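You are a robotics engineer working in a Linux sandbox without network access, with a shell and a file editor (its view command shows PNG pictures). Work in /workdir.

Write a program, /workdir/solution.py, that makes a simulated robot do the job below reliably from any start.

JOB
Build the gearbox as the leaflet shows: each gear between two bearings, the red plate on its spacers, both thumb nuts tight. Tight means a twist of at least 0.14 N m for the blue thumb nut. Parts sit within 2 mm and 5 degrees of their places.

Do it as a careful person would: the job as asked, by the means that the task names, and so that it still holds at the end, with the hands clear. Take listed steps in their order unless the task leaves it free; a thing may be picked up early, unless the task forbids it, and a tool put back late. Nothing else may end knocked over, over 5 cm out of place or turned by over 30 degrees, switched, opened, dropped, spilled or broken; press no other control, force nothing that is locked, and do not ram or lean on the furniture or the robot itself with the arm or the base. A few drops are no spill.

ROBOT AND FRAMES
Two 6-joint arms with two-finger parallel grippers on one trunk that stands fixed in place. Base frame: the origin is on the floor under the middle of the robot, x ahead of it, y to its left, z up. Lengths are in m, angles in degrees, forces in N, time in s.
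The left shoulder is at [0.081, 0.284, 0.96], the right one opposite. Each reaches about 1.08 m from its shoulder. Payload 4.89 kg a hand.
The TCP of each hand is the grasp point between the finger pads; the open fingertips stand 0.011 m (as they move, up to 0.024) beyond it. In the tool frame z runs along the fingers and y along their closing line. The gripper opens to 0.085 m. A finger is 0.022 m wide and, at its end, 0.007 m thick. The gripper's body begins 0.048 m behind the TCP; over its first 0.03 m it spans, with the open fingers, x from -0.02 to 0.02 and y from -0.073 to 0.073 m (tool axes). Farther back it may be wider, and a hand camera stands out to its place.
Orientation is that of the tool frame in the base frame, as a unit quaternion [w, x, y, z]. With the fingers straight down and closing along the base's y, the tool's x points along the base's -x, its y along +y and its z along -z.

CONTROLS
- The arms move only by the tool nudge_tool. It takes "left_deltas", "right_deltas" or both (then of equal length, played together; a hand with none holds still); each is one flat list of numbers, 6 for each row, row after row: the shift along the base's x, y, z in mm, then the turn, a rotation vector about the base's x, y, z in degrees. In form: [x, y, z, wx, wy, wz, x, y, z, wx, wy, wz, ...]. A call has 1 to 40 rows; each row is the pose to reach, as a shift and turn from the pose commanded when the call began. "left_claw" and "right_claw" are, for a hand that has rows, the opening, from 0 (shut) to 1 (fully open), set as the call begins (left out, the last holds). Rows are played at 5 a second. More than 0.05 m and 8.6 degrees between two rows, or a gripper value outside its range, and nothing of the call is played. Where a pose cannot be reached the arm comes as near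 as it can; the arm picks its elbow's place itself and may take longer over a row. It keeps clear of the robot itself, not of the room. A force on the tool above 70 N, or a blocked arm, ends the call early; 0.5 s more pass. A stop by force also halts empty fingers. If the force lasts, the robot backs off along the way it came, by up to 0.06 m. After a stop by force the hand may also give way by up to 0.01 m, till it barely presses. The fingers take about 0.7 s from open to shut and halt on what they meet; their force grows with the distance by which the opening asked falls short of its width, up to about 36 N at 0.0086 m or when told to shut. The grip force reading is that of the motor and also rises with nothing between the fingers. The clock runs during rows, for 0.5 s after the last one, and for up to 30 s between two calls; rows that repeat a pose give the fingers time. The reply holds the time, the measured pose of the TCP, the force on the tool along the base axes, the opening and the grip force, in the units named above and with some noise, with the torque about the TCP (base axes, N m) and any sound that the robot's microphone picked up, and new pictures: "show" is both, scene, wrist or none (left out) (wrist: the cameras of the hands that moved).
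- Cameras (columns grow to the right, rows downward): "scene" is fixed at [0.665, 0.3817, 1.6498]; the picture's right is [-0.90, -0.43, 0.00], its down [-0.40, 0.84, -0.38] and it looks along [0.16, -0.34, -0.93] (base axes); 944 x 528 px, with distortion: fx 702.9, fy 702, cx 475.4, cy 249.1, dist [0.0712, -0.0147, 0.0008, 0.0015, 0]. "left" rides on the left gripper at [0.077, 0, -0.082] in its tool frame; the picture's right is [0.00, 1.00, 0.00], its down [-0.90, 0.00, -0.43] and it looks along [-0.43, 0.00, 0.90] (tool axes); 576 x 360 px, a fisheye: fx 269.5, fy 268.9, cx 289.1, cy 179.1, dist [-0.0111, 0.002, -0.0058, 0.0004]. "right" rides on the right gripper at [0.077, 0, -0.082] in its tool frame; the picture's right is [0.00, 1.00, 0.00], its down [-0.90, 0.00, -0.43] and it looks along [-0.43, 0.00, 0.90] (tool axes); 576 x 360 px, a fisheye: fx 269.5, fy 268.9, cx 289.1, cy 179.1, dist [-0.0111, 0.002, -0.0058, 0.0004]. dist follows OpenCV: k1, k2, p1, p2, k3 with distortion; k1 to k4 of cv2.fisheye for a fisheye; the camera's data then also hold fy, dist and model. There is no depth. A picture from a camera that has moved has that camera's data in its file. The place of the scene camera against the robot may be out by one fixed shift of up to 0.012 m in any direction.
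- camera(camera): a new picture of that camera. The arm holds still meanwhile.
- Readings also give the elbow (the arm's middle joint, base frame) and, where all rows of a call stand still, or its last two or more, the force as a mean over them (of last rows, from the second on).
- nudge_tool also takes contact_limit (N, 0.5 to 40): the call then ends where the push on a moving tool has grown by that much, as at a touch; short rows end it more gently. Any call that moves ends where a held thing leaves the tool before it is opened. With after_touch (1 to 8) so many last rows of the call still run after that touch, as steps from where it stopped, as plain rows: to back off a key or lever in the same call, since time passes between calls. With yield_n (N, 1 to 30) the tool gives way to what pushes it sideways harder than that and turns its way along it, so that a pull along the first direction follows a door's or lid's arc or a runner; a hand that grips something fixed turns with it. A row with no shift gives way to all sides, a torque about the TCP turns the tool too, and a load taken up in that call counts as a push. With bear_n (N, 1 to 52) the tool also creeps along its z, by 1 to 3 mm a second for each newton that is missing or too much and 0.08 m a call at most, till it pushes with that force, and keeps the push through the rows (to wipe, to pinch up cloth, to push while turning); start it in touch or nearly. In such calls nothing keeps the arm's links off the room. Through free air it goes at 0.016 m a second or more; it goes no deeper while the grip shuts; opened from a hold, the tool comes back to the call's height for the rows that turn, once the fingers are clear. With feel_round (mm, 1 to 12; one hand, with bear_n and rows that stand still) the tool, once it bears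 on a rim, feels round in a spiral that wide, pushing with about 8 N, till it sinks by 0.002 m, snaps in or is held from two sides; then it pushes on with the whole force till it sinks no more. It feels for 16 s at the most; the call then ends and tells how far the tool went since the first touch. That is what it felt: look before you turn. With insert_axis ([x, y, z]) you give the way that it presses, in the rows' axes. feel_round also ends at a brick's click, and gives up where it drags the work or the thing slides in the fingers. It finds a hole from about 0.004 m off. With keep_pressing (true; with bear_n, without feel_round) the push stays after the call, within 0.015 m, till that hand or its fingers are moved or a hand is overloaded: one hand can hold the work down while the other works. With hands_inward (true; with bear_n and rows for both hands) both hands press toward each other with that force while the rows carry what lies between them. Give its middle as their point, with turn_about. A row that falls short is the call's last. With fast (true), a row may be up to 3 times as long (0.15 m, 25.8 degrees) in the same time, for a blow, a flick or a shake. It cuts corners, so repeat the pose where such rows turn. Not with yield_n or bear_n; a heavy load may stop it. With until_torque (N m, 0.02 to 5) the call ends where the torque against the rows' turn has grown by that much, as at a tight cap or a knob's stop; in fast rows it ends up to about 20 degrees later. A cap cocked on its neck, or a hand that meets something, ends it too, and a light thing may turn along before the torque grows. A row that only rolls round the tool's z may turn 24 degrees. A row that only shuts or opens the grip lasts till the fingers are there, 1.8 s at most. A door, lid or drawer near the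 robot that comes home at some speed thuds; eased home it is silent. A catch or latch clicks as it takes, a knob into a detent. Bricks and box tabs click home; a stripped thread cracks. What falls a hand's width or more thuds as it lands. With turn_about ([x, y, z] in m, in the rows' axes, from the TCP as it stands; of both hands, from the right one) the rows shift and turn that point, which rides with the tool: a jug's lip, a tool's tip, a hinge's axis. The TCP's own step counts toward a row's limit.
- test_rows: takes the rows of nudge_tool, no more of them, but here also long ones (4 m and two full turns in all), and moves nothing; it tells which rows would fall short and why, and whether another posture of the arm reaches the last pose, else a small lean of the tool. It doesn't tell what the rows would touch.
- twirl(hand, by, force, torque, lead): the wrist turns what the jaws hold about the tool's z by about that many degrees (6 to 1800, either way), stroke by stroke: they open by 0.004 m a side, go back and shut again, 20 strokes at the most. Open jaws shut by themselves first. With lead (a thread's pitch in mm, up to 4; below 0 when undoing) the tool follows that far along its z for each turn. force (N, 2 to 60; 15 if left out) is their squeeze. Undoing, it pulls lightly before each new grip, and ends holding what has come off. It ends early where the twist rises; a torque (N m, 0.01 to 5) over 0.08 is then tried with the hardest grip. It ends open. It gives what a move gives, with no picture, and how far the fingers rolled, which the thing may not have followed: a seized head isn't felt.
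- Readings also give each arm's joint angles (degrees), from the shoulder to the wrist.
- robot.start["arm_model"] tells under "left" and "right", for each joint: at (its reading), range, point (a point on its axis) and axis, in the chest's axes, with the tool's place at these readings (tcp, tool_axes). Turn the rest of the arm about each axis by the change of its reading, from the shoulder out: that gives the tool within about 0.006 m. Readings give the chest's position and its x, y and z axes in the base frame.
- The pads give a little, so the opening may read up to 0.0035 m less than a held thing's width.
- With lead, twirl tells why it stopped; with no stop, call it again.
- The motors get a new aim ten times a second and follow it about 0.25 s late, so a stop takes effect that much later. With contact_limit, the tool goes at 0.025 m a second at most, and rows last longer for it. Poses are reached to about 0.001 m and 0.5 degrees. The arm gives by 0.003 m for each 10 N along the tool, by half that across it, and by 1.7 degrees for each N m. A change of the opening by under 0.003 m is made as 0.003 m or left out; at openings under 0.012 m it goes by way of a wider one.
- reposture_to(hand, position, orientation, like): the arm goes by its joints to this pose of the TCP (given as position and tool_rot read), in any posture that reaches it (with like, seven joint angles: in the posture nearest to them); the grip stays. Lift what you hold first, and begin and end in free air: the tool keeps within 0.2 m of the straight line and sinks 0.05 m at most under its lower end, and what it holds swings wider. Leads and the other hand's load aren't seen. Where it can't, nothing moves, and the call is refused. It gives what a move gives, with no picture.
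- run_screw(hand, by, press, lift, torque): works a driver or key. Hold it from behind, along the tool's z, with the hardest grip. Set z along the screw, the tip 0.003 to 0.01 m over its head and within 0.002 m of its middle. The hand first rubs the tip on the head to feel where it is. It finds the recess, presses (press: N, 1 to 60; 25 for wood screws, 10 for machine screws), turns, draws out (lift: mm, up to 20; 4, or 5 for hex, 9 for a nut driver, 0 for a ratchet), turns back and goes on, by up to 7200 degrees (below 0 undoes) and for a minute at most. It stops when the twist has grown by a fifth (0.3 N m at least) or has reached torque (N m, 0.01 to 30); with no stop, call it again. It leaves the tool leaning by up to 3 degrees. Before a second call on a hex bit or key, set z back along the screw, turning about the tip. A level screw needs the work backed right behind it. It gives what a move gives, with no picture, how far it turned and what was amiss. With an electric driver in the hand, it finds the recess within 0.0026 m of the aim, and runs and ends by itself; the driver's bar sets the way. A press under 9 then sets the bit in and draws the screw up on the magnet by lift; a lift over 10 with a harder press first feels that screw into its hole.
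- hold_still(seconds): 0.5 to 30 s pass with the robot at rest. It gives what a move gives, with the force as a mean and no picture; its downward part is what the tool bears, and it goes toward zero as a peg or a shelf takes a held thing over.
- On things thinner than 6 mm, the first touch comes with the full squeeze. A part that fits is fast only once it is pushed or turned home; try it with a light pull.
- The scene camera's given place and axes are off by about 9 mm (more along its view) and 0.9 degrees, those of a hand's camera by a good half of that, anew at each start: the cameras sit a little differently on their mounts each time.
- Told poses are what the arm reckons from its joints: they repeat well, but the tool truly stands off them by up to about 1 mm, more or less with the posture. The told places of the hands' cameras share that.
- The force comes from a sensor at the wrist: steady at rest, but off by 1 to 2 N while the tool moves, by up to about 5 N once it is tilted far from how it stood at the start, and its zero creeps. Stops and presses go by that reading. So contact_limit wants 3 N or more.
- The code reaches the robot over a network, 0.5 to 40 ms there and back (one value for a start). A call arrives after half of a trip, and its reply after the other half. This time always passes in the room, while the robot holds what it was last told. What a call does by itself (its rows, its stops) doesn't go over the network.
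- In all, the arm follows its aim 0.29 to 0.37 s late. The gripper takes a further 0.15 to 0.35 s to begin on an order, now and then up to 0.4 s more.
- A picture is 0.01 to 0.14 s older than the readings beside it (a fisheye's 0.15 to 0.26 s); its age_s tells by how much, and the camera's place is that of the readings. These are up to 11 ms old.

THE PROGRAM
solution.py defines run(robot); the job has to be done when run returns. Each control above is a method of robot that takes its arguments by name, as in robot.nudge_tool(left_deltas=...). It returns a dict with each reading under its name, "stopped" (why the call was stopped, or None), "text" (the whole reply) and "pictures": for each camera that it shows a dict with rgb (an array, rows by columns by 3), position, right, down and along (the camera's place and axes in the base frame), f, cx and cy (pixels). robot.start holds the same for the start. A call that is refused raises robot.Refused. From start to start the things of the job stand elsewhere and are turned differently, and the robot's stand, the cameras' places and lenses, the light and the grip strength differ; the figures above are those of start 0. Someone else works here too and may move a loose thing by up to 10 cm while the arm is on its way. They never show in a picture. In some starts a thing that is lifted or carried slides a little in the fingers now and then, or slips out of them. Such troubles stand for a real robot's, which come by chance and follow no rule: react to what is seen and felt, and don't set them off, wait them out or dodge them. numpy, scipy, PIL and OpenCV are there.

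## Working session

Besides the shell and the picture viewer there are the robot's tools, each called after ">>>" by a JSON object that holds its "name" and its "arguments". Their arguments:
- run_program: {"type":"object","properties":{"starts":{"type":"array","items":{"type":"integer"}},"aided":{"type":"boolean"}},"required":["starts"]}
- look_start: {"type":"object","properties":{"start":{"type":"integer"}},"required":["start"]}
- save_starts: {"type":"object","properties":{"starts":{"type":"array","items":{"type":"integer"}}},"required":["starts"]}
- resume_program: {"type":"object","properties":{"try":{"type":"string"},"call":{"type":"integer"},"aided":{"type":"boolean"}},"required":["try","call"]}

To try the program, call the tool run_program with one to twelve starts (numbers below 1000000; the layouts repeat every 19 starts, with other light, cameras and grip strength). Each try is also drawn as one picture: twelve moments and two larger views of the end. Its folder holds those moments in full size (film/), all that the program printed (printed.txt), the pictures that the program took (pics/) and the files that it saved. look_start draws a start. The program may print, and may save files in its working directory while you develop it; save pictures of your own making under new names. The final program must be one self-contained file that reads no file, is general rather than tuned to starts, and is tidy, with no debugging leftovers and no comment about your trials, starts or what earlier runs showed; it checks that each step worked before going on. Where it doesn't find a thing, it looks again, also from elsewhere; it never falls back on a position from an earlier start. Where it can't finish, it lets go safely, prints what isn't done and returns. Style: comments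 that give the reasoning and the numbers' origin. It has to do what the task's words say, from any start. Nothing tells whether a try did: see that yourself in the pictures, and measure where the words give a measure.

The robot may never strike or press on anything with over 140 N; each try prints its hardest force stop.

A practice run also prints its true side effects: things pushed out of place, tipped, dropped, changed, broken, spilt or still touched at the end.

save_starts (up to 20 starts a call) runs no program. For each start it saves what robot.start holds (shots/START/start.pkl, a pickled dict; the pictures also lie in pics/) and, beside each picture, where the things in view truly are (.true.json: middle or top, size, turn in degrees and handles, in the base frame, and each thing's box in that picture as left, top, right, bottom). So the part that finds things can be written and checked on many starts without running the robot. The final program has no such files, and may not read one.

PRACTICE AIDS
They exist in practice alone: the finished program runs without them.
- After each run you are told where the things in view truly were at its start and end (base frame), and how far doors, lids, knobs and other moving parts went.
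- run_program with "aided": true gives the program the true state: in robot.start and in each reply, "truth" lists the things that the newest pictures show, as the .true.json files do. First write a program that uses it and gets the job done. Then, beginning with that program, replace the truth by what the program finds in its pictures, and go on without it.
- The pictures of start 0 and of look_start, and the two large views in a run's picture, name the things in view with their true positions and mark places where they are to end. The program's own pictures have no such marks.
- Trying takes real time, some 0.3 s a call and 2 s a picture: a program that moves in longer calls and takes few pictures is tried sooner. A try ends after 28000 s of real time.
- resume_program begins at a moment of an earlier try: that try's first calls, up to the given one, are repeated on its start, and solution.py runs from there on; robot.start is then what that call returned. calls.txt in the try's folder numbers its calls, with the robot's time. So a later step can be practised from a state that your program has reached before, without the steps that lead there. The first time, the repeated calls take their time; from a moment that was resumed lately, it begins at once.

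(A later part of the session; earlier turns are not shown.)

>>> {"name": "run_program", "arguments": {"starts": [6,11,19,20,21,22,23,24,25,26,27,28], "aided": true}}

```text
start 6: the program ran to its end; ended at 1137 s after 323 calls; force stops 0; side effects: none; picture: runs/024_start6/film.png
truly, at the start (base frame, m): small sealed bearing middle [0.79, 0.125, 0.752], turned -90.0 degrees; small sealed bearing middle [0.79, 0.06, 0.752], turned -90.0 degrees; small gear middle [0.875, 0.125, 0.767], turned -90.0 degrees; small sealed bearing middle [0.704, 0.12, 0.752], turned -91.0 degrees; small sealed bearing middle [0.715, 0.06, 0.752], turned -90.0 degrees; medium gear middle [0.875, 0.055, 0.767], turned -90.0 degrees; large sealed bearing middle [0.799, -0.269, 0.752], turned -22.0 degrees; large sealed bearing middle [0.79, -0.325, 0.752], turned -90.0 degrees; large gear middle [0.875, -0.27, 0.767], turned -90.0 degrees; gearbox top plate middle [0.705, -0.1, 0.76], turned -90.0 degrees; spacer sleeve middle [0.777, -0.216, 0.762], turned 44.0 degrees; spacer sleeve middle [0.932, -0.302, 0.762], turned 120.0 degrees; blue thumb nut middle [0.908, -0.043, 0.755], turned -120.0 degrees; blue thumb nut middle [0.908, -0.14, 0.755], turned -90.0 degrees; gearbox kit board middle [0.79, -0.1, 0.751], turned -90.0 degrees; gearbox base plate middle [0.825, -0.1, 0.777], turned -90.0 degrees
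truly, at the end (base frame, m): small sealed bearing middle [0.824, -0.056, 0.76], turned -168.0 degrees; small sealed bearing middle [0.824, -0.056, 0.786], turned -20.0 degrees; small gear middle [0.825, -0.056, 0.773], turned -171.0 degrees; small sealed bearing middle [0.824, -0.089, 0.786], turned 49.0 degrees; medium gear middle [0.824, -0.089, 0.773], turned -140.0 degrees; large sealed bearing middle [0.824, -0.135, 0.786], turned -14.0 degrees; large gear middle [0.824, -0.135, 0.773], turned -1.0 degrees; gearbox top plate middle [0.824, -0.102, 0.789], turned -90.0 degrees; spacer sleeve middle [0.825, -0.026, 0.77], turned 121.0 degrees; spacer sleeve middle [0.823, -0.178, 0.77], turned -156.0 degrees; blue thumb nut middle [0.825, -0.026, 0.8], turned -92.0 degrees; blue thumb nut middle [0.823, -0.178, 0.8], turned 143.0 degrees
[66] trouble: the fingers did not close on the small bearing
[153] trouble: the right arm was stopped: stopped in row 11 (right hand): the held thing left the tool; the commanded pose is now the measured one
[323] the gearbox is built
real 1418 s, sim 1137 s

start 11: the program ran to its end; ended at 981 s after 279 calls; force stops 0; side effects: none; picture: runs/024_start11/film.png
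truly, at the start (base frame, m): small sealed bearing middle [0.84, 0.275, 0.752], turned -90.0 degrees; small sealed bearing middle [0.84, 0.21, 0.752], turned -90.0 degrees; small gear middle [0.916, 0.257, 0.764], turned 171.0 degrees; small sealed bearing middle [0.765, 0.275, 0.752], turned -90.0 degrees; small sealed bearing middle [0.765, 0.21, 0.752], turned -90.0 degrees; medium gear middle [0.925, 0.205, 0.767], turned -90.0 degrees; large sealed bearing middle [0.84, -0.105, 0.752], turned -90.0 degrees; large sealed bearing middle [0.84, -0.175, 0.752], turned -90.0 degrees; large gear middle [0.925, -0.12, 0.767], turned -90.0 degrees; gearbox top plate middle [0.755, 0.05, 0.76], turned -90.0 degrees; spacer sleeve middle [0.756, -0.074, 0.762], turned -150.0 degrees; spacer sleeve middle [0.702, -0.244, 0.754], turned -48.0 degrees; blue thumb nut middle [0.941, 0.104, 0.755], turned 106.0 degrees; blue thumb nut middle [0.958, 0.01, 0.755], turned -90.0 degrees; gearbox kit board middle [0.84, 0.05, 0.751], turned -90.0 degrees
truly, at the end (base frame, m): small sealed bearing middle [0.874, 0.096, 0.786], turned -168.0 degrees; small gear middle [0.874, 0.095, 0.773], turned 52.0 degrees; small sealed bearing middle [0.874, 0.063, 0.786], turned -168.0 degrees; medium gear middle [0.874, 0.063, 0.773], turned -149.0 degrees; large sealed bearing middle [0.875, 0.017, 0.786], turned -20.0 degrees; large gear middle [0.875, 0.017, 0.773], turned -20.0 degrees; gearbox top plate middle [0.874, 0.05, 0.789], turned -89.0 degrees; spacer sleeve middle [0.874, 0.126, 0.77], turned -99.0 degrees; blue thumb nut middle [0.875, -0.026, 0.8], turned 14.0 degrees; blue thumb nut middle [0.874, 0.126, 0.8], turned 179.0 degrees
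[279] the gearbox is built
real 1229 s, sim 981 s

start 19: the program ran to its end; ended at 1163 s after 334 calls; force stops 0; side effects: none; picture: runs/024_start19/film.png
truly, at the start (base frame, m): small sealed bearing middle [0.84, 0.275, 0.752], turned -90.0 degrees; small sealed bearing middle [0.84, 0.21, 0.752], turned -90.0 degrees; small gear middle [0.912, 0.285, 0.764], turned 131.0 degrees; small sealed bearing middle [0.765, 0.275, 0.752], turned -90.0 degrees; small sealed bearing middle [0.772, 0.213, 0.752], turned -100.0 degrees; medium gear middle [0.925, 0.205, 0.767], turned -90.0 degrees; large sealed bearing middle [0.857, -0.085, 0.752], turned 77.0 degrees; large sealed bearing middle [0.84, -0.175, 0.752], turned -90.0 degrees; large gear middle [0.925, -0.12, 0.767], turned -90.0 degrees; gearbox top plate middle [0.755, 0.05, 0.76], turned -90.0 degrees; spacer sleeve middle [0.75, -0.077, 0.762], turned 57.0 degrees; spacer sleeve middle [0.68, -0.15, 0.754], turned 163.0 degrees; blue thumb nut middle [0.958, 0.09, 0.755], turned -90.0 degrees; blue thumb nut middle [0.958, 0.01, 0.755], turned -90.0 degrees
truly, at the end (base frame, m): small sealed bearing middle [0.876, 0.095, 0.786], turned -170.0 degrees; small gear middle [0.876, 0.094, 0.773], turned -156.0 degrees; small sealed bearing middle [0.876, 0.062, 0.786], turned 178.0 degrees; medium gear middle [0.875, 0.062, 0.773], turned -172.0 degrees; large sealed bearing middle [0.875, 0.016, 0.786], turned 145.0 degrees; large gear middle [0.875, 0.016, 0.773], turned -19.0 degrees; gearbox top plate middle [0.875, 0.049, 0.789], turned -91.0 degrees; spacer sleeve middle [0.876, 0.125, 0.77], turned -5.0 degrees; blue thumb nut middle [0.873, -0.027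, 0.8], turned 163.0 degrees; blue thumb nut middle [0.876, 0.125, 0.8], turned -173.0 degrees
[52] trouble: the left arm was stopped: stopped in row 7 (left hand): the held thing left the tool; the commanded pose is now the measured one
[117] trouble: the left arm was stopped: stopped in row 14 (left hand): the held thing left the tool; the commanded pose is now the measured one
[334] the gearbox is built
real 1416 s, sim 1163 s

start 20: the program ran to its end; ended at 729 s after 213 calls; force stops 0; side effects: none; picture: runs/024_start20/film.png
truly, at the start (base frame, m): small sealed bearing middle [0.778, 0.236, 0.752], turned -44.0 degrees; small sealed bearing middle [0.79, 0.16, 0.752], turned -90.0 degrees; small gear middle [0.875, 0.225, 0.767], turned -90.0 degrees; small sealed bearing middle [0.718, 0.243, 0.752], turned -177.0 degrees; small sealed bearing middle [0.715, 0.16, 0.752], turned -90.0 degrees; medium gear middle [0.875, 0.155, 0.767], turned -90.0 degrees; large sealed bearing middle [0.79, -0.155, 0.752], turned -90.0 degrees; large sealed bearing middle [0.79, -0.225, 0.752], turned -90.0 degrees; large gear middle [0.875, -0.17, 0.767], turned -90.0 degrees; gearbox top plate middle [0.705, 0.0, 0.76], turned -90.0 degrees; spacer sleeve middle [0.708, -0.12, 0.762], turned -55.0 degrees; spacer sleeve middle [0.645, -0.245, 0.762], turned -128.0 degrees; blue thumb nut middle [0.908, 0.04, 0.755], turned -90.0 degrees; blue thumb nut middle [0.903, -0.029, 0.755], turned -57.0 degrees; gearbox kit board middle [0.79, 0.0, 0.751], turned -90.0 degrees; gearbox base plate middle [0.825, 0.0, 0.777], turned -90.0 degrees
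truly, at the end (base frame, m): small sealed bearing middle [0.778, 0.236, 0.752], turned -44.0 degrees; small sealed bearing middle [0.825, 0.046, 0.76], turned -167.0 degrees; small gear middle [0.875, 0.225, 0.767], turned -90.0 degrees; small sealed bearing middle [0.718, 0.243, 0.752], turned -177.0 degrees; small sealed bearing middle [0.825, 0.013, 0.76], turned -30.0 degrees; medium gear middle [0.969, 0.2, 0.755], turned -77.0 degrees; large sealed bearing middle [0.825, -0.033, 0.76], turned -12.0 degrees; large sealed bearing middle [0.79, -0.225, 0.752], turned -90.0 degrees; large gear middle [0.875, -0.17, 0.767], turned -90.0 degrees; gearbox top plate middle [0.705, 0.0, 0.76], turned -90.0 degrees; spacer sleeve middle [0.708, -0.12, 0.762], turned -55.0 degrees; spacer sleeve middle [0.645, -0.245, 0.762], turned -128.0 degrees; blue thumb nut middle [0.908, 0.04, 0.755], turned -90.0 degrees; blue thumb nut middle [0.903, -0.029, 0.755], turned -57.0 degrees
[80] trouble: the left arm was stopped: stopped in row 4 (left hand): the held thing left the tool; the commanded pose is now the measured one
[99] trouble: no medium gear was found that can be gripped
[117] trouble: no medium gear was found that can be gripped
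[138] trouble: the medium gear is not where it was seen
[156] trouble: no medium gear was found that can be gripped
[174] trouble: no medium gear was found that can be gripped
[192] trouble: no medium gear was found that can be gripped
[210] trouble: no medium gear was found that can be gripped
[210] giving up: it failed too often
[213] not done: place medium gear, place small gear, place large gear, place large bearing, place small bearing, place small bearing, place spacer, place spacer, place red plate, place thumb nut, place thumb nut, tighten thumb nut, tighten thumb nut
real 906 s, sim 729 s

start 21: the program ran to its end; ended at 1112 s after 316 calls; force stops 0; side effects: none; picture: runs/024_start21/film.png
truly, at the start (base frame, m): small sealed bearing middle [0.82, 0.259, 0.752], turned 2.0 degrees; small sealed bearing middle [0.84, 0.21, 0.752], turned -90.0 degrees; small gear middle [0.925, 0.275, 0.767], turned -90.0 degrees; small sealed bearing middle [0.781, 0.27, 0.752], turned 22.0 degrees; small sealed bearing middle [0.765, 0.21, 0.752], turned -90.0 degrees; medium gear middle [0.931, 0.192, 0.764], turned 156.0 degrees; large sealed bearing middle [0.832, -0.122, 0.752], turned -157.0 degrees; large sealed bearing middle [0.84, -0.175, 0.752], turned -90.0 degrees; large gear middle [0.925, -0.12, 0.767], turned -90.0 degrees; gearbox top plate middle [0.755, 0.05, 0.76], turned -90.0 degrees; spacer sleeve middle [1.002, -0.014, 0.754], turned -11.0 degrees; spacer sleeve middle [0.883, -0.182, 0.762], turned 43.0 degrees; blue thumb nut middle [0.958, 0.09, 0.755], turned -90.0 degrees; blue thumb nut middle [0.958, 0.01, 0.755], turned -90.0 degrees
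truly, at the end (base frame, m): small sealed bearing middle [0.872, 0.096, 0.786], turned -168.0 degrees; small gear middle [0.872, 0.096, 0.773], turned 178.0 degrees; small sealed bearing middle [0.872, 0.063, 0.786], turned -168.0 degrees; medium gear middle [0.872, 0.063, 0.773], turned 115.0 degrees; large sealed bearing middle [0.871, 0.018, 0.786], turned -27.0 degrees; large gear middle [0.872, 0.018, 0.773], turned -21.0 degrees; gearbox top plate middle [0.871, 0.05, 0.789], turned -91.0 degrees; spacer sleeve middle [0.873, 0.126, 0.77], turned 108.0 degrees; spacer sleeve middle [0.87, -0.025, 0.77], turned 116.0 degrees; blue thumb nut middle [0.871, -0.026, 0.8], turned 174.0 degrees; blue thumb nut middle [0.873, 0.126, 0.8], turned 161.0 degrees
[180] trouble: the spacer slid in the fingers
[316] the gearbox is built
real 1356 s, sim 1112 s

start 22: the program ran to its end; ended at 1092 s after 307 calls; force stops 0; side effects: none; picture: runs/024_start22/film.png
truly, at the start (base frame, m): small sealed bearing middle [0.79, 0.225, 0.752], turned -90.0 degrees; small sealed bearing middle [0.783, 0.141, 0.752], turned 100.0 degrees; small gear middle [0.875, 0.225, 0.767], turned -90.0 degrees; small sealed bearing middle [0.715, 0.225, 0.752], turned -90.0 degrees; small sealed bearing middle [0.715, 0.16, 0.752], turned -90.0 degrees; medium gear middle [0.894, 0.135, 0.764], turned -26.0 degrees; large sealed bearing middle [0.79, -0.155, 0.752], turned -90.0 degrees; large sealed bearing middle [0.79, -0.225, 0.752], turned -90.0 degrees; large gear middle [0.867, -0.192, 0.764], turned 148.0 degrees; gearbox top plate middle [0.705, 0.0, 0.76], turned -90.0 degrees; spacer sleeve middle [0.669, -0.208, 0.762], turned 42.0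 degrees; spacer sleeve middle [0.742, -0.142, 0.762], turned -144.0 degrees; blue thumb nut middle [0.908, 0.04, 0.755], turned -90.0 degrees; blue thumb nut middle [0.908, -0.04, 0.755], turned -90.0 degrees; gearbox kit board middle [0.79, 0.0, 0.751], turned -90.0 degrees; gearbox base plate middle [0.825, 0.0, 0.777], turned -90.0 degrees
truly, at the end (base frame, m): small sealed bearing middle [0.824, 0.012, 0.786], turned 180.0 degrees; small gear middle [0.824, 0.045, 0.773], turned -179.0 degrees; small sealed bearing middle [0.824, 0.045, 0.786], turned 159.0 degrees; medium gear middle [0.824, 0.012, 0.773], turned -97.0 degrees; large sealed bearing middle [0.824, -0.034, 0.786], turned 1.0 degrees; large gear middle [0.824, -0.034, 0.773], turned 167.0 degrees; gearbox top plate middle [0.824, -0.002, 0.789], turned -90.0 degrees; spacer sleeve middle [0.825, 0.075, 0.77], turned -10.0 degrees; spacer sleeve middle [0.824, -0.078, 0.77], turned -66.0 degrees; blue thumb nut middle [0.824, -0.078, 0.8], turned 21.0 degrees; blue thumb nut middle [0.824, 0.074, 0.8], turned 170.0 degrees
[144] trouble: the left arm was stopped: stopped in row 11 (left hand): the held thing left the tool; the commanded pose is now the measured one
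[307] the gearbox is built
real 1340 s, sim 1092 s

start 23: the program ran to its end; ended at 1142 s after 316 calls; force stops 0; side effects: none; picture: runs/024_start23/film.png
truly, at the start (base frame, m): small sealed bearing middle [0.79, 0.225, 0.752], turned -90.0 degrees; small sealed bearing middle [0.784, 0.153, 0.752], turned -128.0 degrees; small gear middle [0.89, 0.207, 0.761], turned -39.0 degrees; small sealed bearing middle [0.715, 0.225, 0.752], turned -90.0 degrees; small sealed bearing middle [0.715, 0.16, 0.752], turned -90.0 degrees; medium gear middle [0.875, 0.155, 0.767], turned -90.0 degrees; large sealed bearing middle [0.79, -0.155, 0.752], turned -90.0 degrees; large sealed bearing middle [0.791, -0.212, 0.752], turned -168.0 degrees; large gear middle [0.875, -0.17, 0.767], turned -90.0 degrees; gearbox top plate middle [0.705, 0.0, 0.76], turned -90.0 degrees; spacer sleeve middle [0.688, -0.295, 0.746], turned 178.0 degrees; spacer sleeve middle [0.722, -0.118, 0.762], turned 117.0 degrees; blue thumb nut middle [0.908, 0.04, 0.755], turned -90.0 degrees; blue thumb nut middle [0.908, -0.04, 0.755], turned -90.0 degrees; gearbox kit board middle [0.79, 0.0, 0.751], turned -90.0 degrees; gearbox base plate middle [0.825, 0.0, 0.777], turned -90.0 degrees
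truly, at the end (base frame, m): small sealed bearing middle [0.827, 0.046, 0.786], turned 179.0 degrees; small gear middle [0.827, 0.046, 0.773], turned -99.0 degrees; small sealed bearing middle [0.827, 0.013, 0.786], turned -170.0 degrees; medium gear middle [0.826, 0.013, 0.773], turned 149.0 degrees; large sealed bearing middle [0.827, -0.033, 0.786], turned -88.0 degrees; large gear middle [0.827, -0.033, 0.773], turned -12.0 degrees; gearbox top plate middle [0.827, 0.0, 0.789], turned -91.0 degrees; spacer sleeve middle [0.828, 0.077, 0.77], turned -110.0 degrees; spacer sleeve middle [0.826, -0.076, 0.77], turned 137.0 degrees; blue thumb nut middle [0.828, 0.076, 0.8], turned 173.0 degrees; blue thumb nut middle [0.826, -0.076, 0.8], turned 171.0 degrees
[38] trouble: the right hand met something on its way
[316] the gearbox is built
real 1402 s, sim 1142 s

start 24: the program ran to its end; ended at 1020 s after 277 calls; force stops 0; side effects: none; picture: runs/024_start24/film.png
truly, at the start (base frame, m): small sealed bearing middle [0.79, 0.175, 0.752], turned -90.0 degrees; small sealed bearing middle [0.804, 0.091, 0.752], turned 148.0 degrees; small gear middle [0.875, 0.175, 0.767], turned -90.0 degrees; small sealed bearing middle [0.715, 0.175, 0.752], turned -90.0 degrees; small sealed bearing middle [0.715, 0.11, 0.752], turned -90.0 degrees; medium gear middle [0.875, 0.105, 0.767], turned -90.0 degrees; large sealed bearing middle [0.79, -0.205, 0.752], turned -90.0 degrees; large sealed bearing middle [0.79, -0.275, 0.752], turned -90.0 degrees; large gear middle [0.875, -0.22, 0.767], turned -90.0 degrees; gearbox top plate middle [0.705, -0.05, 0.76], turned -90.0 degrees; spacer sleeve middle [0.692, -0.301, 0.762],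 turned 28.0 degrees; spacer sleeve middle [0.88, -0.281, 0.762], turned 78.0 degrees; blue thumb nut middle [0.908, -0.01, 0.755], turned -90.0 degrees; blue thumb nut middle [0.908, -0.09, 0.755], turned -90.0 degrees; gearbox kit board middle [0.79, -0.05, 0.751], turned -90.0 degrees; gearbox base plate middle [0.825, -0.05, 0.777], turned -90.0 degrees
truly, at the end (base frame, m): small sealed bearing middle [0.825, -0.038, 0.786], turned -170.0 degrees; small sealed bearing middle [0.825, -0.006, 0.786], turned 69.0 degrees; small gear middle [0.825, -0.006, 0.773], turned -170.0 degrees; medium gear middle [0.825, -0.038, 0.773], turned -169.0 degrees; large sealed bearing middle [0.826, -0.084, 0.786], turned -11.0 degrees; large gear middle [0.826, -0.084, 0.773], turned 21.0 degrees; gearbox top plate middle [0.825, -0.052, 0.789], turned -90.0 degrees; spacer sleeve middle [0.825, 0.024, 0.77], turned 118.0 degrees; spacer sleeve middle [0.825, -0.128, 0.77], turned 166.0 degrees; blue thumb nut middle [0.825, 0.024, 0.8], turned -36.0 degrees; blue thumb nut middle [0.825, -0.128, 0.8], turned -29.0 degrees
[277] the gearbox is built
real 1292 s, sim 1020 s

start 25: the program ran to its end; ended at 1082 s after 302 calls; force stops 0; side effects: none; picture: runs/024_start25/film.png
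truly, at the start (base frame, m): small sealed bearing middle [0.79, 0.125, 0.752], turned -90.0 degrees; small sealed bearing middle [0.79, 0.06, 0.752], turned -90.0 degrees; small gear middle [0.875, 0.125, 0.767], turned -90.0 degrees; small sealed bearing middle [0.704, 0.12, 0.752], turned -91.0 degrees; small sealed bearing middle [0.715, 0.06, 0.752], turned -90.0 degrees; medium gear middle [0.875, 0.055, 0.767], turned -90.0 degrees; large sealed bearing middle [0.799, -0.269, 0.752], turned -22.0 degrees; large sealed bearing middle [0.79, -0.325, 0.752], turned -90.0 degrees; large gear middle [0.875, -0.27, 0.767], turned -90.0 degrees; gearbox top plate middle [0.705, -0.1, 0.76], turned -90.0 degrees; spacer sleeve middle [0.777, -0.216, 0.762], turned 44.0 degrees; spacer sleeve middle [0.932, -0.302, 0.762], turned 120.0 degrees; blue thumb nut middle [0.908, -0.043, 0.755], turned -120.0 degrees; blue thumb nut middle [0.908, -0.14, 0.755], turned -90.0 degrees; gearbox kit board middle [0.79, -0.1, 0.751], turned -90.0 degrees; gearbox base plate middle [0.825, -0.1, 0.777], turned -90.0 degrees
truly, at the end (base frame, m): small sealed bearing middle [0.824, -0.053, 0.786], turned -171.0 degrees; small sealed bearing middle [0.824, -0.086, 0.786], turned -16.0 degrees; small gear middle [0.825, -0.053, 0.773], turned -30.0 degrees; medium gear middle [0.824, -0.086, 0.773], turned -21.0 degrees; large sealed bearing middle [0.823, -0.132, 0.786], turned -1.0 degrees; large gear middle [0.823, -0.132, 0.773], turned -5.0 degrees; gearbox top plate middle [0.824, -0.098, 0.789], turned -91.0 degrees; spacer sleeve middle [0.825, -0.023, 0.77], turned 121.0 degrees; spacer sleeve middle [0.822, -0.175, 0.77], turned -153.0 degrees; blue thumb nut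 middle [0.825, -0.023, 0.8], turned -83.0 degrees; blue thumb nut middle [0.822, -0.175, 0.8], turned -54.0 degrees
[90] trouble: the small gear slid in the fingers
[302] the gearbox is built
real 1326 s, sim 1082 s

start 26: the program ran to its end; ended at 1143 s after 337 calls; force stops 0; side effects: none; picture: runs/024_start26/film.png
truly, at the start (base frame, m): small sealed bearing middle [0.79, 0.225, 0.752], turned -90.0 degrees; small sealed bearing middle [0.777, 0.143, 0.752], turned 63.0 degrees; small gear middle [0.875, 0.225, 0.767], turned -90.0 degrees; small sealed bearing middle [0.727, 0.225, 0.752], turned 108.0 degrees; small sealed bearing middle [0.715, 0.16, 0.752], turned -90.0 degrees; medium gear middle [0.875, 0.155, 0.767], turned -90.0 degrees; large sealed bearing middle [0.79, -0.155, 0.752], turned -90.0 degrees; large sealed bearing middle [0.79, -0.225, 0.752], turned -90.0 degrees; large gear middle [0.866, -0.149, 0.764], turned -145.0 degrees; gearbox top plate middle [0.705, 0.0, 0.76], turned -90.0 degrees; spacer sleeve middle [0.625, 0.089, 0.746], turned 98.0 degrees; spacer sleeve middle [0.953, -0.035, 0.754], turned 86.0 degrees; blue thumb nut middle [0.908, 0.04, 0.755], turned -90.0 degrees; blue thumb nut middle [0.908, -0.04, 0.755], turned -90.0 degrees; gearbox kit board middle [0.79, 0.0, 0.751], turned -90.0 degrees; gearbox base plate middle [0.825, 0.0, 0.777], turned -90.0 degrees
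truly, at the end (base frame, m): small sealed bearing middle [0.827, 0.047, 0.786], turned 178.0 degrees; small gear middle [0.827, 0.047, 0.773], turned 178.0 degrees; small sealed bearing middle [0.826, 0.014, 0.786], turned 26.0 degrees; medium gear middle [0.826, 0.013, 0.773], turned -172.0 degrees; large sealed bearing middle [0.825, -0.032, 0.786], turned -1.0 degrees; large gear middle [0.825, -0.032, 0.773], turned -170.0 degrees; gearbox top plate middle [0.826, 0.001, 0.789], turned -92.0 degrees; spacer sleeve middle [0.824, -0.075, 0.77], turned 175.0 degrees; blue thumb nut middle [0.823, -0.075, 0.8], turned 170.0 degrees; blue thumb nut middle [0.828, 0.077, 0.8], turned -57.0 degrees
[198] trouble: the spacer did not go in
[337] the gearbox is built
real 1396 s, sim 1143 s

start 27: the program ran to its end; ended at 1077 s after 306 calls; force stops 0; side effects: none; picture: runs/024_start27/film.png
truly, at the start (base frame, m): small sealed bearing middle [0.787, 0.256, 0.752], turned -152.0 degrees; small sealed bearing middle [0.792, 0.197, 0.752], turned 83.0 degrees; small gear middle [0.875, 0.275, 0.767], turned -90.0 degrees; small sealed bearing middle [0.715, 0.275, 0.752], turned -90.0 degrees; small sealed bearing middle [0.715, 0.21, 0.752], turned -90.0 degrees; medium gear middle [0.875, 0.205, 0.767], turned -90.0 degrees; large sealed bearing middle [0.79, -0.105, 0.752], turned -90.0 degrees; large sealed bearing middle [0.79, -0.175, 0.752], turned -90.0 degrees; large gear middle [0.875, -0.12, 0.767], turned -90.0 degrees; gearbox top plate middle [0.705, 0.05, 0.76], turned -90.0 degrees; spacer sleeve middle [0.719, -0.207, 0.762], turned 50.0 degrees; spacer sleeve middle [0.644, -0.241, 0.754], turned -141.0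 degrees; blue thumb nut middle [0.89, 0.074, 0.755], turned 5.0 degrees; blue thumb nut middle [0.908, 0.01, 0.755], turned -90.0 degrees; gearbox kit board middle [0.79, 0.05, 0.751], turned -90.0 degrees; gearbox base plate middle [0.825, 0.05, 0.777], turned -90.0 degrees
truly, at the end (base frame, m): small gear middle [0.826, 0.097, 0.773], turned 180.0 degrees; small sealed bearing middle [0.826, 0.097, 0.786], turned -157.0 degrees; small sealed bearing middle [0.825, 0.064, 0.786], turned -170.0 degrees; medium gear middle [0.825, 0.065, 0.773], turned -170.0 degrees; large sealed bearing middle [0.825, 0.019, 0.786], turned -11.0 degrees; large gear middle [0.826, 0.019, 0.773], turned -12.0 degrees; gearbox top plate middle [0.826, 0.051, 0.789], turned -90.0 degrees; spacer sleeve middle [0.826, 0.128, 0.77], turned -1.0 degrees; spacer sleeve middle [0.825, -0.025, 0.77], turned 164.0 degrees; blue thumb nut middle [0.825, -0.025, 0.8], turned -87.0 degrees; blue thumb nut middle [0.826, 0.127, 0.8], turned 173.0 degrees
[52] trouble: the fingers did not close on the small bearing
[306] the gearbox is built
real 1313 s, sim 1077 s

start 28: the program ran to its end; ended at 1218 s after 360 calls; force stops 0; side effects: none; picture: runs/024_start28/film.png
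truly, at the start (base frame, m): small sealed bearing middle [0.79, 0.175, 0.752], turned -90.0 degrees; small sealed bearing middle [0.78, 0.1, 0.752], turned 5.0 degrees; small gear middle [0.861, 0.173, 0.764], turned 71.0 degrees; small sealed bearing middle [0.715, 0.175, 0.752], turned -90.0 degrees; small sealed bearing middle [0.724, 0.094, 0.752], turned 56.0 degrees; medium gear middle [0.875, 0.105, 0.767], turned -90.0 degrees; large sealed bearing middle [0.79, -0.205, 0.752], turned -90.0 degrees; large sealed bearing middle [0.79, -0.275, 0.752], turned -90.0 degrees; large gear middle [0.857, -0.208, 0.764], turned -36.0 degrees; gearbox top plate middle [0.705, -0.05, 0.76], turned -90.0 degrees; spacer sleeve middle [0.893, -0.046, 0.762], turned 129.0 degrees; spacer sleeve middle [0.629, -0.204, 0.754], turned -125.0 degrees; blue thumb nut middle [0.908, -0.01, 0.755], turned -90.0 degrees; blue thumb nut middle [0.908, -0.09, 0.755], turned -90.0 degrees; gearbox kit board middle [0.79, -0.05, 0.751], turned -90.0 degrees; gearbox base plate middle [0.825, -0.05, 0.777], turned -90.0 degrees
truly, at the end (base frame, m): small sealed bearing middle [0.827, -0.005, 0.786], turned -171.0 degrees; small sealed bearing middle [0.826, -0.038, 0.786], turned 64.0 degrees; small gear middle [0.827, -0.005, 0.773], turned -10.0 degrees; small sealed bearing middle [0.827, -0.005, 0.76], turned -168.0 degrees; medium gear middle [0.826, -0.038, 0.773], turned -170.0 degrees; large sealed bearing middle [0.826, -0.084, 0.786], turned -18.0 degrees; large gear middle [0.826, -0.084, 0.773], turned 63.0 degrees; gearbox top plate middle [0.826, -0.051, 0.789], turned -91.0 degrees; spacer sleeve middle [0.827, 0.025, 0.77], turned -168.0 degrees; spacer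 sleeve middle [0.824, -0.127, 0.77], turned -45.0 degrees; blue thumb nut middle [0.827, 0.025, 0.8], turned -36.0 degrees; blue thumb nut middle [0.824, -0.127, 0.8], turned -54.0 degrees
[51] trouble: the right arm was stopped: stopped in row 13 (right hand): the held thing left the tool; the commanded pose is now the measured one
[143] trouble: the right arm was stopped: stopped in row 5 (right hand): the held thing left the tool; the commanded pose is now the measured one
[274] trouble: the right arm was stopped: stopped in row 4 (right hand): the held thing left the tool; the commanded pose is now the measured one
[360] the gearbox is built
real 1458 s, sim 1218 s
```

```bash
cd /workdir && wc -l src/*.py && ls runs | tail -30
```

```text
   91 src/00_head.py
  261 src/10_view.py
  269 src/20_kit.py
  237 src/30_arm.py
  109 src/40_plan.py
  467 src/50_job.py
 1434 total
016_start4
017_start4
018_start2
019_start2
020_start2
021_start2
022_start0
022_start11
022_start12
022_start13
022_start14
022_start15
022_start16
022_start17
022_start6
022_start8
022_start9
023_start6
024_start11
024_start19
024_start20
024_start21
024_start22
024_start23
024_start24
024_start25
024_start26
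024_start27
024_start28
024_start6
```

```bash
cd /workdir && cat src/00_head.py src/10_view.py
```

```text
"""Build the gearbox in the leaflet's order: lower bearings, gears, upper bearings,
spacers, red plate, thumb nuts.

Each hand first calibrates its own camera on the base plate.  Every part is then found
by fitting its outline to close-up pictures, gripped in a way that a reach and clearance
model allows, checked in the hand, and let down until it is felt to be home.
Lengths are in metres and angles in radians unless a name says otherwise.
"""
import collections
import copy
import functools
import itertools

import cv2
import numpy as np
from scipy.optimize import least_squares
from scipy.spatial.transform import Rotation

MM = 0.001
DEG = np.pi / 180
UP = np.array([0.0, 0.0, 1.0])


class Trouble(Exception):
    """A step did not work out; the text says how."""


# ---------------------------------------------------------------- geometry

DOWN = np.diag([-1.0, 1.0, -1.0])  # fingers straight down, camera towards the robot


def mm(*values):
    return MM * np.array(values, float)


def grid(*axes):
    """All combinations of the values on the axes, one to a row."""
    return np.array(list(itertools.product(*axes)), float)


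def unit(v):
    return v / np.maximum(np.linalg.norm(v, axis=-1, keepdims=True), 1e-12)


def turn(vector):
    """Rotation matrix of a rotation vector (or a stack of them)."""
    return Rotation.from_rotvec(vector).as_matrix()


def turn_between(a, b):
    """Rotation vector that takes orientation a to orientation b."""
    return Rotation.from_matrix(b @ a.T).as_rotvec()


def heading(angle):
    return np.stack([np.cos(angle), np.sin(angle), np.zeros_like(angle)], -1)


def wrap(angle):
    return (angle + np.pi) % (2 * np.pi) - np.pi


def swing_to(axis):
    """Rotation vector of the shortest turn from the vertical to this axis."""
    return unit(np.cross(UP, axis)) * np.arccos(np.clip(axis[2], -1, 1))


def carried(points, place, frame):
    """Points given in the tool frame, in the base frame, for one pose or a stack of them."""
    return place[..., None, :] + points @ np.swapaxes(frame, -1, -2)


def tilt_of(frame):
    """Angle between a part's axis and the vertical, whichever end is up."""
    return np.arccos(min(1.0, abs(frame[2, 2])))


def yaw_of(frame):
    return np.arctan2(frame[1, 0], frame[0, 0])


def tool_frame(yaw, swing=(0.0, 0.0, 0.0)):
    return turn(swing) @ turn(UP * yaw) @ DOWN


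def yaw_and_swing(frame):
    swing = swing_to(-frame[:, 2])
    return yaw_of(turn(-swing) @ frame @ DOWN), swing


# ---------------------------------------------------------------- the gripper's shape

FULL_OPENING = 0.085


def tip_reach(opening):
    """How far the fingertips stand beyond the TCP: they swing on a linkage (touched on a table)."""
    return np.interp(opening, [0.0, 0.012, 0.025, 0.038, 0.051, 0.064, 0.085],
                     [0.0238, 0.0245, 0.024, 0.0229, 0.0208, 0.018, 0.0111])


def finger_blocks(opening):
    """Convex pieces of both fingers in the tool frame, by their eight corners."""
    gap, tip = opening / 2 / MM, tip_reach(opening) / MM
    # Each between two cross-sections (half width, inner y, outer y, z in mm):
    # the thin end, the pad behind it, the linkage.
    pieces = [((11, gap, gap + 7, tip), (11, gap, gap + 7, tip - 6)),
              ((11, gap, gap + 14, tip - 7), (11, gap, gap + 14, tip - 38)),
              ((19, gap + 1, gap + 24, tip - 39), (19, 8, 58 + gap / 3, -58))]
    return MM * np.array([[(sx * half, side * y, z) for half, inner, outer, z in piece
                           for sx in (-1, 1) for y in (inner, outer)]
                          for piece in pieces for side in (-1, 1)])


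def spread(corners, step):
    """Points all through a block given by eight corners, at most step apart."""
    points = corners.reshape(2, 2, 2, 3)
    for _ in range(3):
        count = int(np.linalg.norm(points[1] - points[0], axis=-1).max() / step) + 2
        points = np.moveaxis(np.linspace(points[0], points[1], count), 0, 2)
    return points.reshape(-1, 3)


def box(xs, ys, zs):
    return MM * grid(xs, ys, zs)


# Behind the fingers, in the tool frame: knuckles, body and wrist, camera, cable plug.
HAND = np.vstack([spread(block, 0.016) for block in (
    box((-20, 20), (-73, 73), (-78, -48)), box((-40, 40), (-40, 40), (-200, -78)),
    box((60, 105), (-22, 22), (-125, -72)), box((-62, -30), (-18, 18), (-140, -90)))])


# ---------------------------------------------------------------- pictures

# Cues that an edge can show in.  The first four have a sign: brighter, warmer (orange against
# blue), redder or busier (as gear teeth are) on the outside.  ANY is an edge of either sign.
LIGHT, WARM, RED, BUSY, ANY = range(5)


def sample(image, pixels):
    """Bilinear values at an array of pixels; zero outside the image."""
    flat = np.float32(pixels).reshape(-1, 2)
    rows = np.zeros((len(flat) // 1024 + 1, 1024, 2), np.float32)  # remap wants a picture's shape
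    rows.reshape(-1, 2)[:len(flat)] = flat
    values = cv2.remap(image, rows, None, cv2.INTER_LINEAR).reshape(-1, *image.shape[2:])
    return values[:len(flat)].reshape(pixels.shape[:-1] + image.shape[2:])


def blur(image, sigma):
    return cv2.GaussianBlur(image, (0, 0), sigma)


def cue_images(rgb):
    """The signed cues, as ratios, which a shadow does not change."""
    red, green, blue = cv2.split(np.float32(rgb))
    grey = (red + green + blue) / 3
    light, level = np.log(grey + 12), blur(grey, 6) + 12
    slope = np.hypot(*np.gradient(blur(light, 0.7)))
    busy = np.log(1 + blur(slope, 1.3) / (np.median(slope) + 0.003))
    return light, (red - blue) / level, (red - green) / level, busy


def edge_fields(rgb, clear):
    """For each cue, the gradient over the strongest one nearby, so that faint edges count like
    strong ones.  For ANY the angle is doubled, which drops the sign."""
    fields = []
    for image in cue_images(rgb):
        dy, dx = np.gradient(blur(image, 0.7))
        size = np.hypot(dx, dy)
        grain = 2.5 * np.median(size[clear > 0]) + 0.004  # most of a picture is plain
        fields.append((dx + 1j * dy) * clear / (blur(cv2.dilate(size, np.ones((3, 3))), 1) + grain))
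    fields.append(fields[LIGHT] ** 2 / (np.abs(fields[LIGHT]) + 0.05))
    return [np.float32(np.dstack([f.real, f.imag])) for f in fields]


class View:
    """One picture of a hand camera.  Its pose follows from the tool's pose and the arm's mount."""

    def __init__(self, picture, arm):
        self.rgb, self.lens, self.arm = picture["rgb"], picture, arm
        self.tool, self.frame = arm.place, arm.frame
        # The pixels that show the scene: inside the lens's circle and off the fingers.
        self.clear = np.zeros(self.rgb.shape[:2], np.uint8)
        cv2.circle(self.clear, (int(picture["cx"]), int(picture["cy"])), int(1.04 * picture["f"]), 1, -1)
        self.clear[[0, 1, -2, -1]] = 0
        self.clear *= self.uncovered(self.tool + finger_blocks(arm.opening) @ self.frame.T)
        fields = np.vstack(edge_fields(self.rgb, self.clear))
        self.sharp, self.soft = np.int16(1000 * fields), np.int16(1000 * blur(fields, 1.3))

    @property
    def eye(self):
        return self.tool + self.frame @ self.arm.camera_at

    def project(self, points):
        """Pixels of points in the base frame, by OpenCV's fisheye model."""
        seen = (points - self.eye) @ (self.frame @ self.arm.camera_axes)
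        off_axis = np.hypot(seen[..., 0], seen[..., 1]) + 1e-12
        angle = np.minimum(np.arctan2(off_axis, seen[..., 2]), 1.5)
        bent = angle * np.polyval(np.r_[self.lens["dist"][::-1], 1.0], angle * angle) / off_axis
        return np.stack([seen[..., 0] * bent * self.lens["f"] + self.lens["cx"],
                         seen[..., 1] * bent * self.lens["fy"] + self.lens["cy"]], -1)

    def uncovered(self, blocks):
        """The pixels that these convex blocks leave free."""
        free = np.ones(self.rgb.shape[:2], np.uint8)
        for block in blocks:
            corners = cv2.convexHull(np.int32(np.round(self.project(block))))
            cv2.fillConvexPoly(free, corners, 0)
            cv2.polylines(free, [corners], True, 0, 4)
        return free

    def without(self, things):
        """The same view, in which what these things cover counts neither for nor against a fit."""
        view = copy.copy(self)
        view.clear = self.clear * self.uncovered(block for thing in things for block in thing.blocks())
        return view

    def erase(self, things):
        """Wipe out these things' edges, so that nothing else is made of them."""
        free = np.tile(self.uncovered(block for thing in things for block in thing.blocks()), (ANY + 1, 1))
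        self.sharp[free == 0] = self.soft[free == 0] = 0

    def shows(self, points):
        return sample(self.clear, self.project(points)) > 0


# ---------------------------------------------------------------- fitting outlines

# An outline is an array with a row for each sample: point, tangent, outward, cue, weight.
POINT, TANGENT, OUTWARD, CUE, WEIGHT = slice(0, 3), slice(3, 6), slice(6, 9), 9, 10


def outline(points, tangents, outward, cue, weight=1.0):
    rows = np.empty((len(points), 11))
    rows[:, POINT], rows[:, TANGENT], rows[:, OUTWARD] = points, tangents, outward
    rows[:, CUE], rows[:, WEIGHT] = cue, weight
    return rows


def circle(centre, radius, cue, weight=1.0):
    count = max(14, int(2.5 * radius / MM))
    out = heading(np.arange(count) * 2 * np.pi / count)
    return outline(centre + radius * out, np.cross(UP, out), out, cue, weight)


def rectangle(half, corner, cue, weight=1.0, step=0.004):
    """The straight sides of a rectangle with rounded corners."""
    sides = []
    for across, along in (0, 1), (1, 0):
        spots = np.linspace(-1, 1, int(2 * half[along] / step)) * (half[along] - corner)
        for out in np.eye(3)[across], -np.eye(3)[across]:
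            points = half[across] * out + np.outer(spots, np.eye(3)[along])
            sides.append(outline(points, np.eye(3)[along], out, cue, weight))
    return np.vstack(sides)


class Probe:
    """A thing's outline as it would appear in one view."""

    def __init__(self, view, kind, centre, frame):
        self.view, self.centre = view, centre
        rows = kind.edges((view.eye - centre) @ frame)
        self.points = centre + rows[:, POINT] @ frame.T
        # Across the edge as the camera sees it, pointing outward.
        across = unit(np.cross(rows[:, TANGENT] @ frame.T, self.points - view.eye))
        across *= np.where(np.sum(across * (rows[:, OUTWARD] @ frame.T), 1) < 0, -1, 1)[:, None]
        self.pixels = view.project(self.points)
        step = (view.project(self.points + 1e-4 * across) - self.pixels) / 1e-4
        self.normal, self.pull = unit(step), across * np.linalg.norm(step, axis=1, keepdims=True)
        angle = np.arctan2(step[:, 1], step[:, 0]) * np.where(rows[:, CUE] == ANY, 2, 1)
        weights = rows[:, WEIGHT] * sample(view.clear, self.pixels)
        self.expected = np.float32(heading(angle)[:, :2] * weights[:, None] / 1000)
        self.layer = np.float32(rows[:, CUE] * len(view.clear))
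        self.seen = np.abs(weights).sum()

    def agreement(self, shifts, soft=False):
        """How well each sample meets an edge of its sort, for stacks of pixel shifts."""
        pixels = np.float32(self.pixels) + np.float32(shifts)
        pixels[..., 1] = np.clip(pixels[..., 1], 0, len(self.view.clear) - 1) + self.layer
        found = sample(self.view.soft if soft else self.view.sharp, pixels)
        return found[..., 0] * self.expected[:, 0] + found[..., 1] * self.expected[:, 1]

    def equations(self, window):
        """Normal equations for the shift and turn that bring the samples onto nearby edges."""
        offsets = np.linspace(-2.5, 2.5, 15) * window
        votes = np.maximum(self.agreement(offsets[:, None, None] * self.normal), 0) ** 3
        votes *= np.exp(-0.5 * (offsets[:, None] / window) ** 2)
        slopes = np.c_[self.pull, np.cross(self.points - self.centre, self.pull)]
        weights = np.sqrt(votes.sum(0)) + 1e-9
        return (slopes.T * weights) @ slopes, slopes.T @ (offsets @ votes / weights)


def match(views, kind, centre, frame):
    """Mean agreement of the outline with the views: about 0.6 for a good fit, 0 for none."""
    probes = [Probe(view, kind, centre, frame) for view in views]
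    return sum(p.agreement(np.zeros(2)).sum() for p in probes) / (sum(p.seen for p in probes) + 5)


def refine(views, kind, centre, frame, freedoms, windows=(2.0, 2.0, 1.5, 1.5, 1.0, 1.0, 1.0)):
    """Draw an outline onto the edges.  freedoms: the shifts and turns allowed, as rows of six."""
    for window in windows:
        # Damping keeps still what the pictures can't tell: 6 mm or 30 degrees weigh as a pixel.
        matrix, vector = np.diag([3e4] * 3 + [3.0] * 3), np.zeros(6)
        for view in views:
            more, further = Probe(view, kind, centre, frame).equations(window)
            matrix, vector = matrix + more, vector + further
        step = np.linalg.solve(freedoms @ matrix @ freedoms.T, freedoms @ vector) @ freedoms
        centre, frame = centre + step[:3], turn(step[3:]) @ frame
    return centre, frame


FREE = np.eye(6)
SLIDING = FREE[[0, 1]]
LEVEL = FREE[[0, 1, 2, 5]]
FLAT = FREE[[0, 1, 5]]


def search_flat(view, kind, around, half, yaws, pitch):
    """Best place and frame of a flat outline at around's height, by correlation in plan view."""
    rows = kind.edges(UP)
    rim = int(np.linalg.norm(rows[:, :2], axis=1).max() / pitch) + 2
    xs, ys = (pitch * np.arange(-int(h / pitch) - rim, int(h / pitch) + rim + 1) for h in half)
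    plan = around + np.stack(np.meshgrid(xs, ys, [0.0]), -1)[:, :, 0]
    pixels = view.project(plan)
    fields = edge_fields(sample(view.rgb, pixels), sample(view.clear, pixels))
    planes = np.array([blur(field, 1.2) for field in fields]).transpose(0, 3, 1, 2).copy()
    cues, best = rows[:, CUE].astype(int), (-np.inf,)
    for yaw in yaws:
        frame = turn(yaw * UP)
        cells = rim + np.int32(np.round(rows[:, POINT] @ frame.T / pitch))
        outward = rows[:, OUTWARD] @ frame.T
        angles = np.arctan2(outward[:, 1], outward[:, 0]) * np.where(cues == ANY, 2, 1)
        total = np.zeros((len(ys) - 2 * rim, len(xs) - 2 * rim), np.float32)
        for (x, y, _), cue, expected in zip(cells, cues, heading(angles) * rows[:, WEIGHT, None]):
            for plane, factor in zip(planes[cue], np.float32(expected)):
                total += factor * plane[y:y + total.shape[0], x:x + total.shape[1]]
        y, x = np.unravel_index(total.argmax(), total.shape)
        if total[y, x] > best[0]:
            best = total[y, x], plan[y + rim, x + rim], frame
    return best[1:]


def find_flat(view, kind, around, half, yaws, pitch, rises=(0,), freedoms=FLAT):
    """A flat thing anywhere within half of around, tried at several heights, and its match."""
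    poses = [refine([view], kind, *search_flat(view, kind, around + rise * UP, half, yaws, pitch),
                    freedoms, (3, 3, 2, 2, 1.5, 1)) for rise in rises]
    scores = [match([view], kind, *pose) for pose in poses]
    return Thing(kind, *poses[np.argmax(scores)]), max(scores)
```

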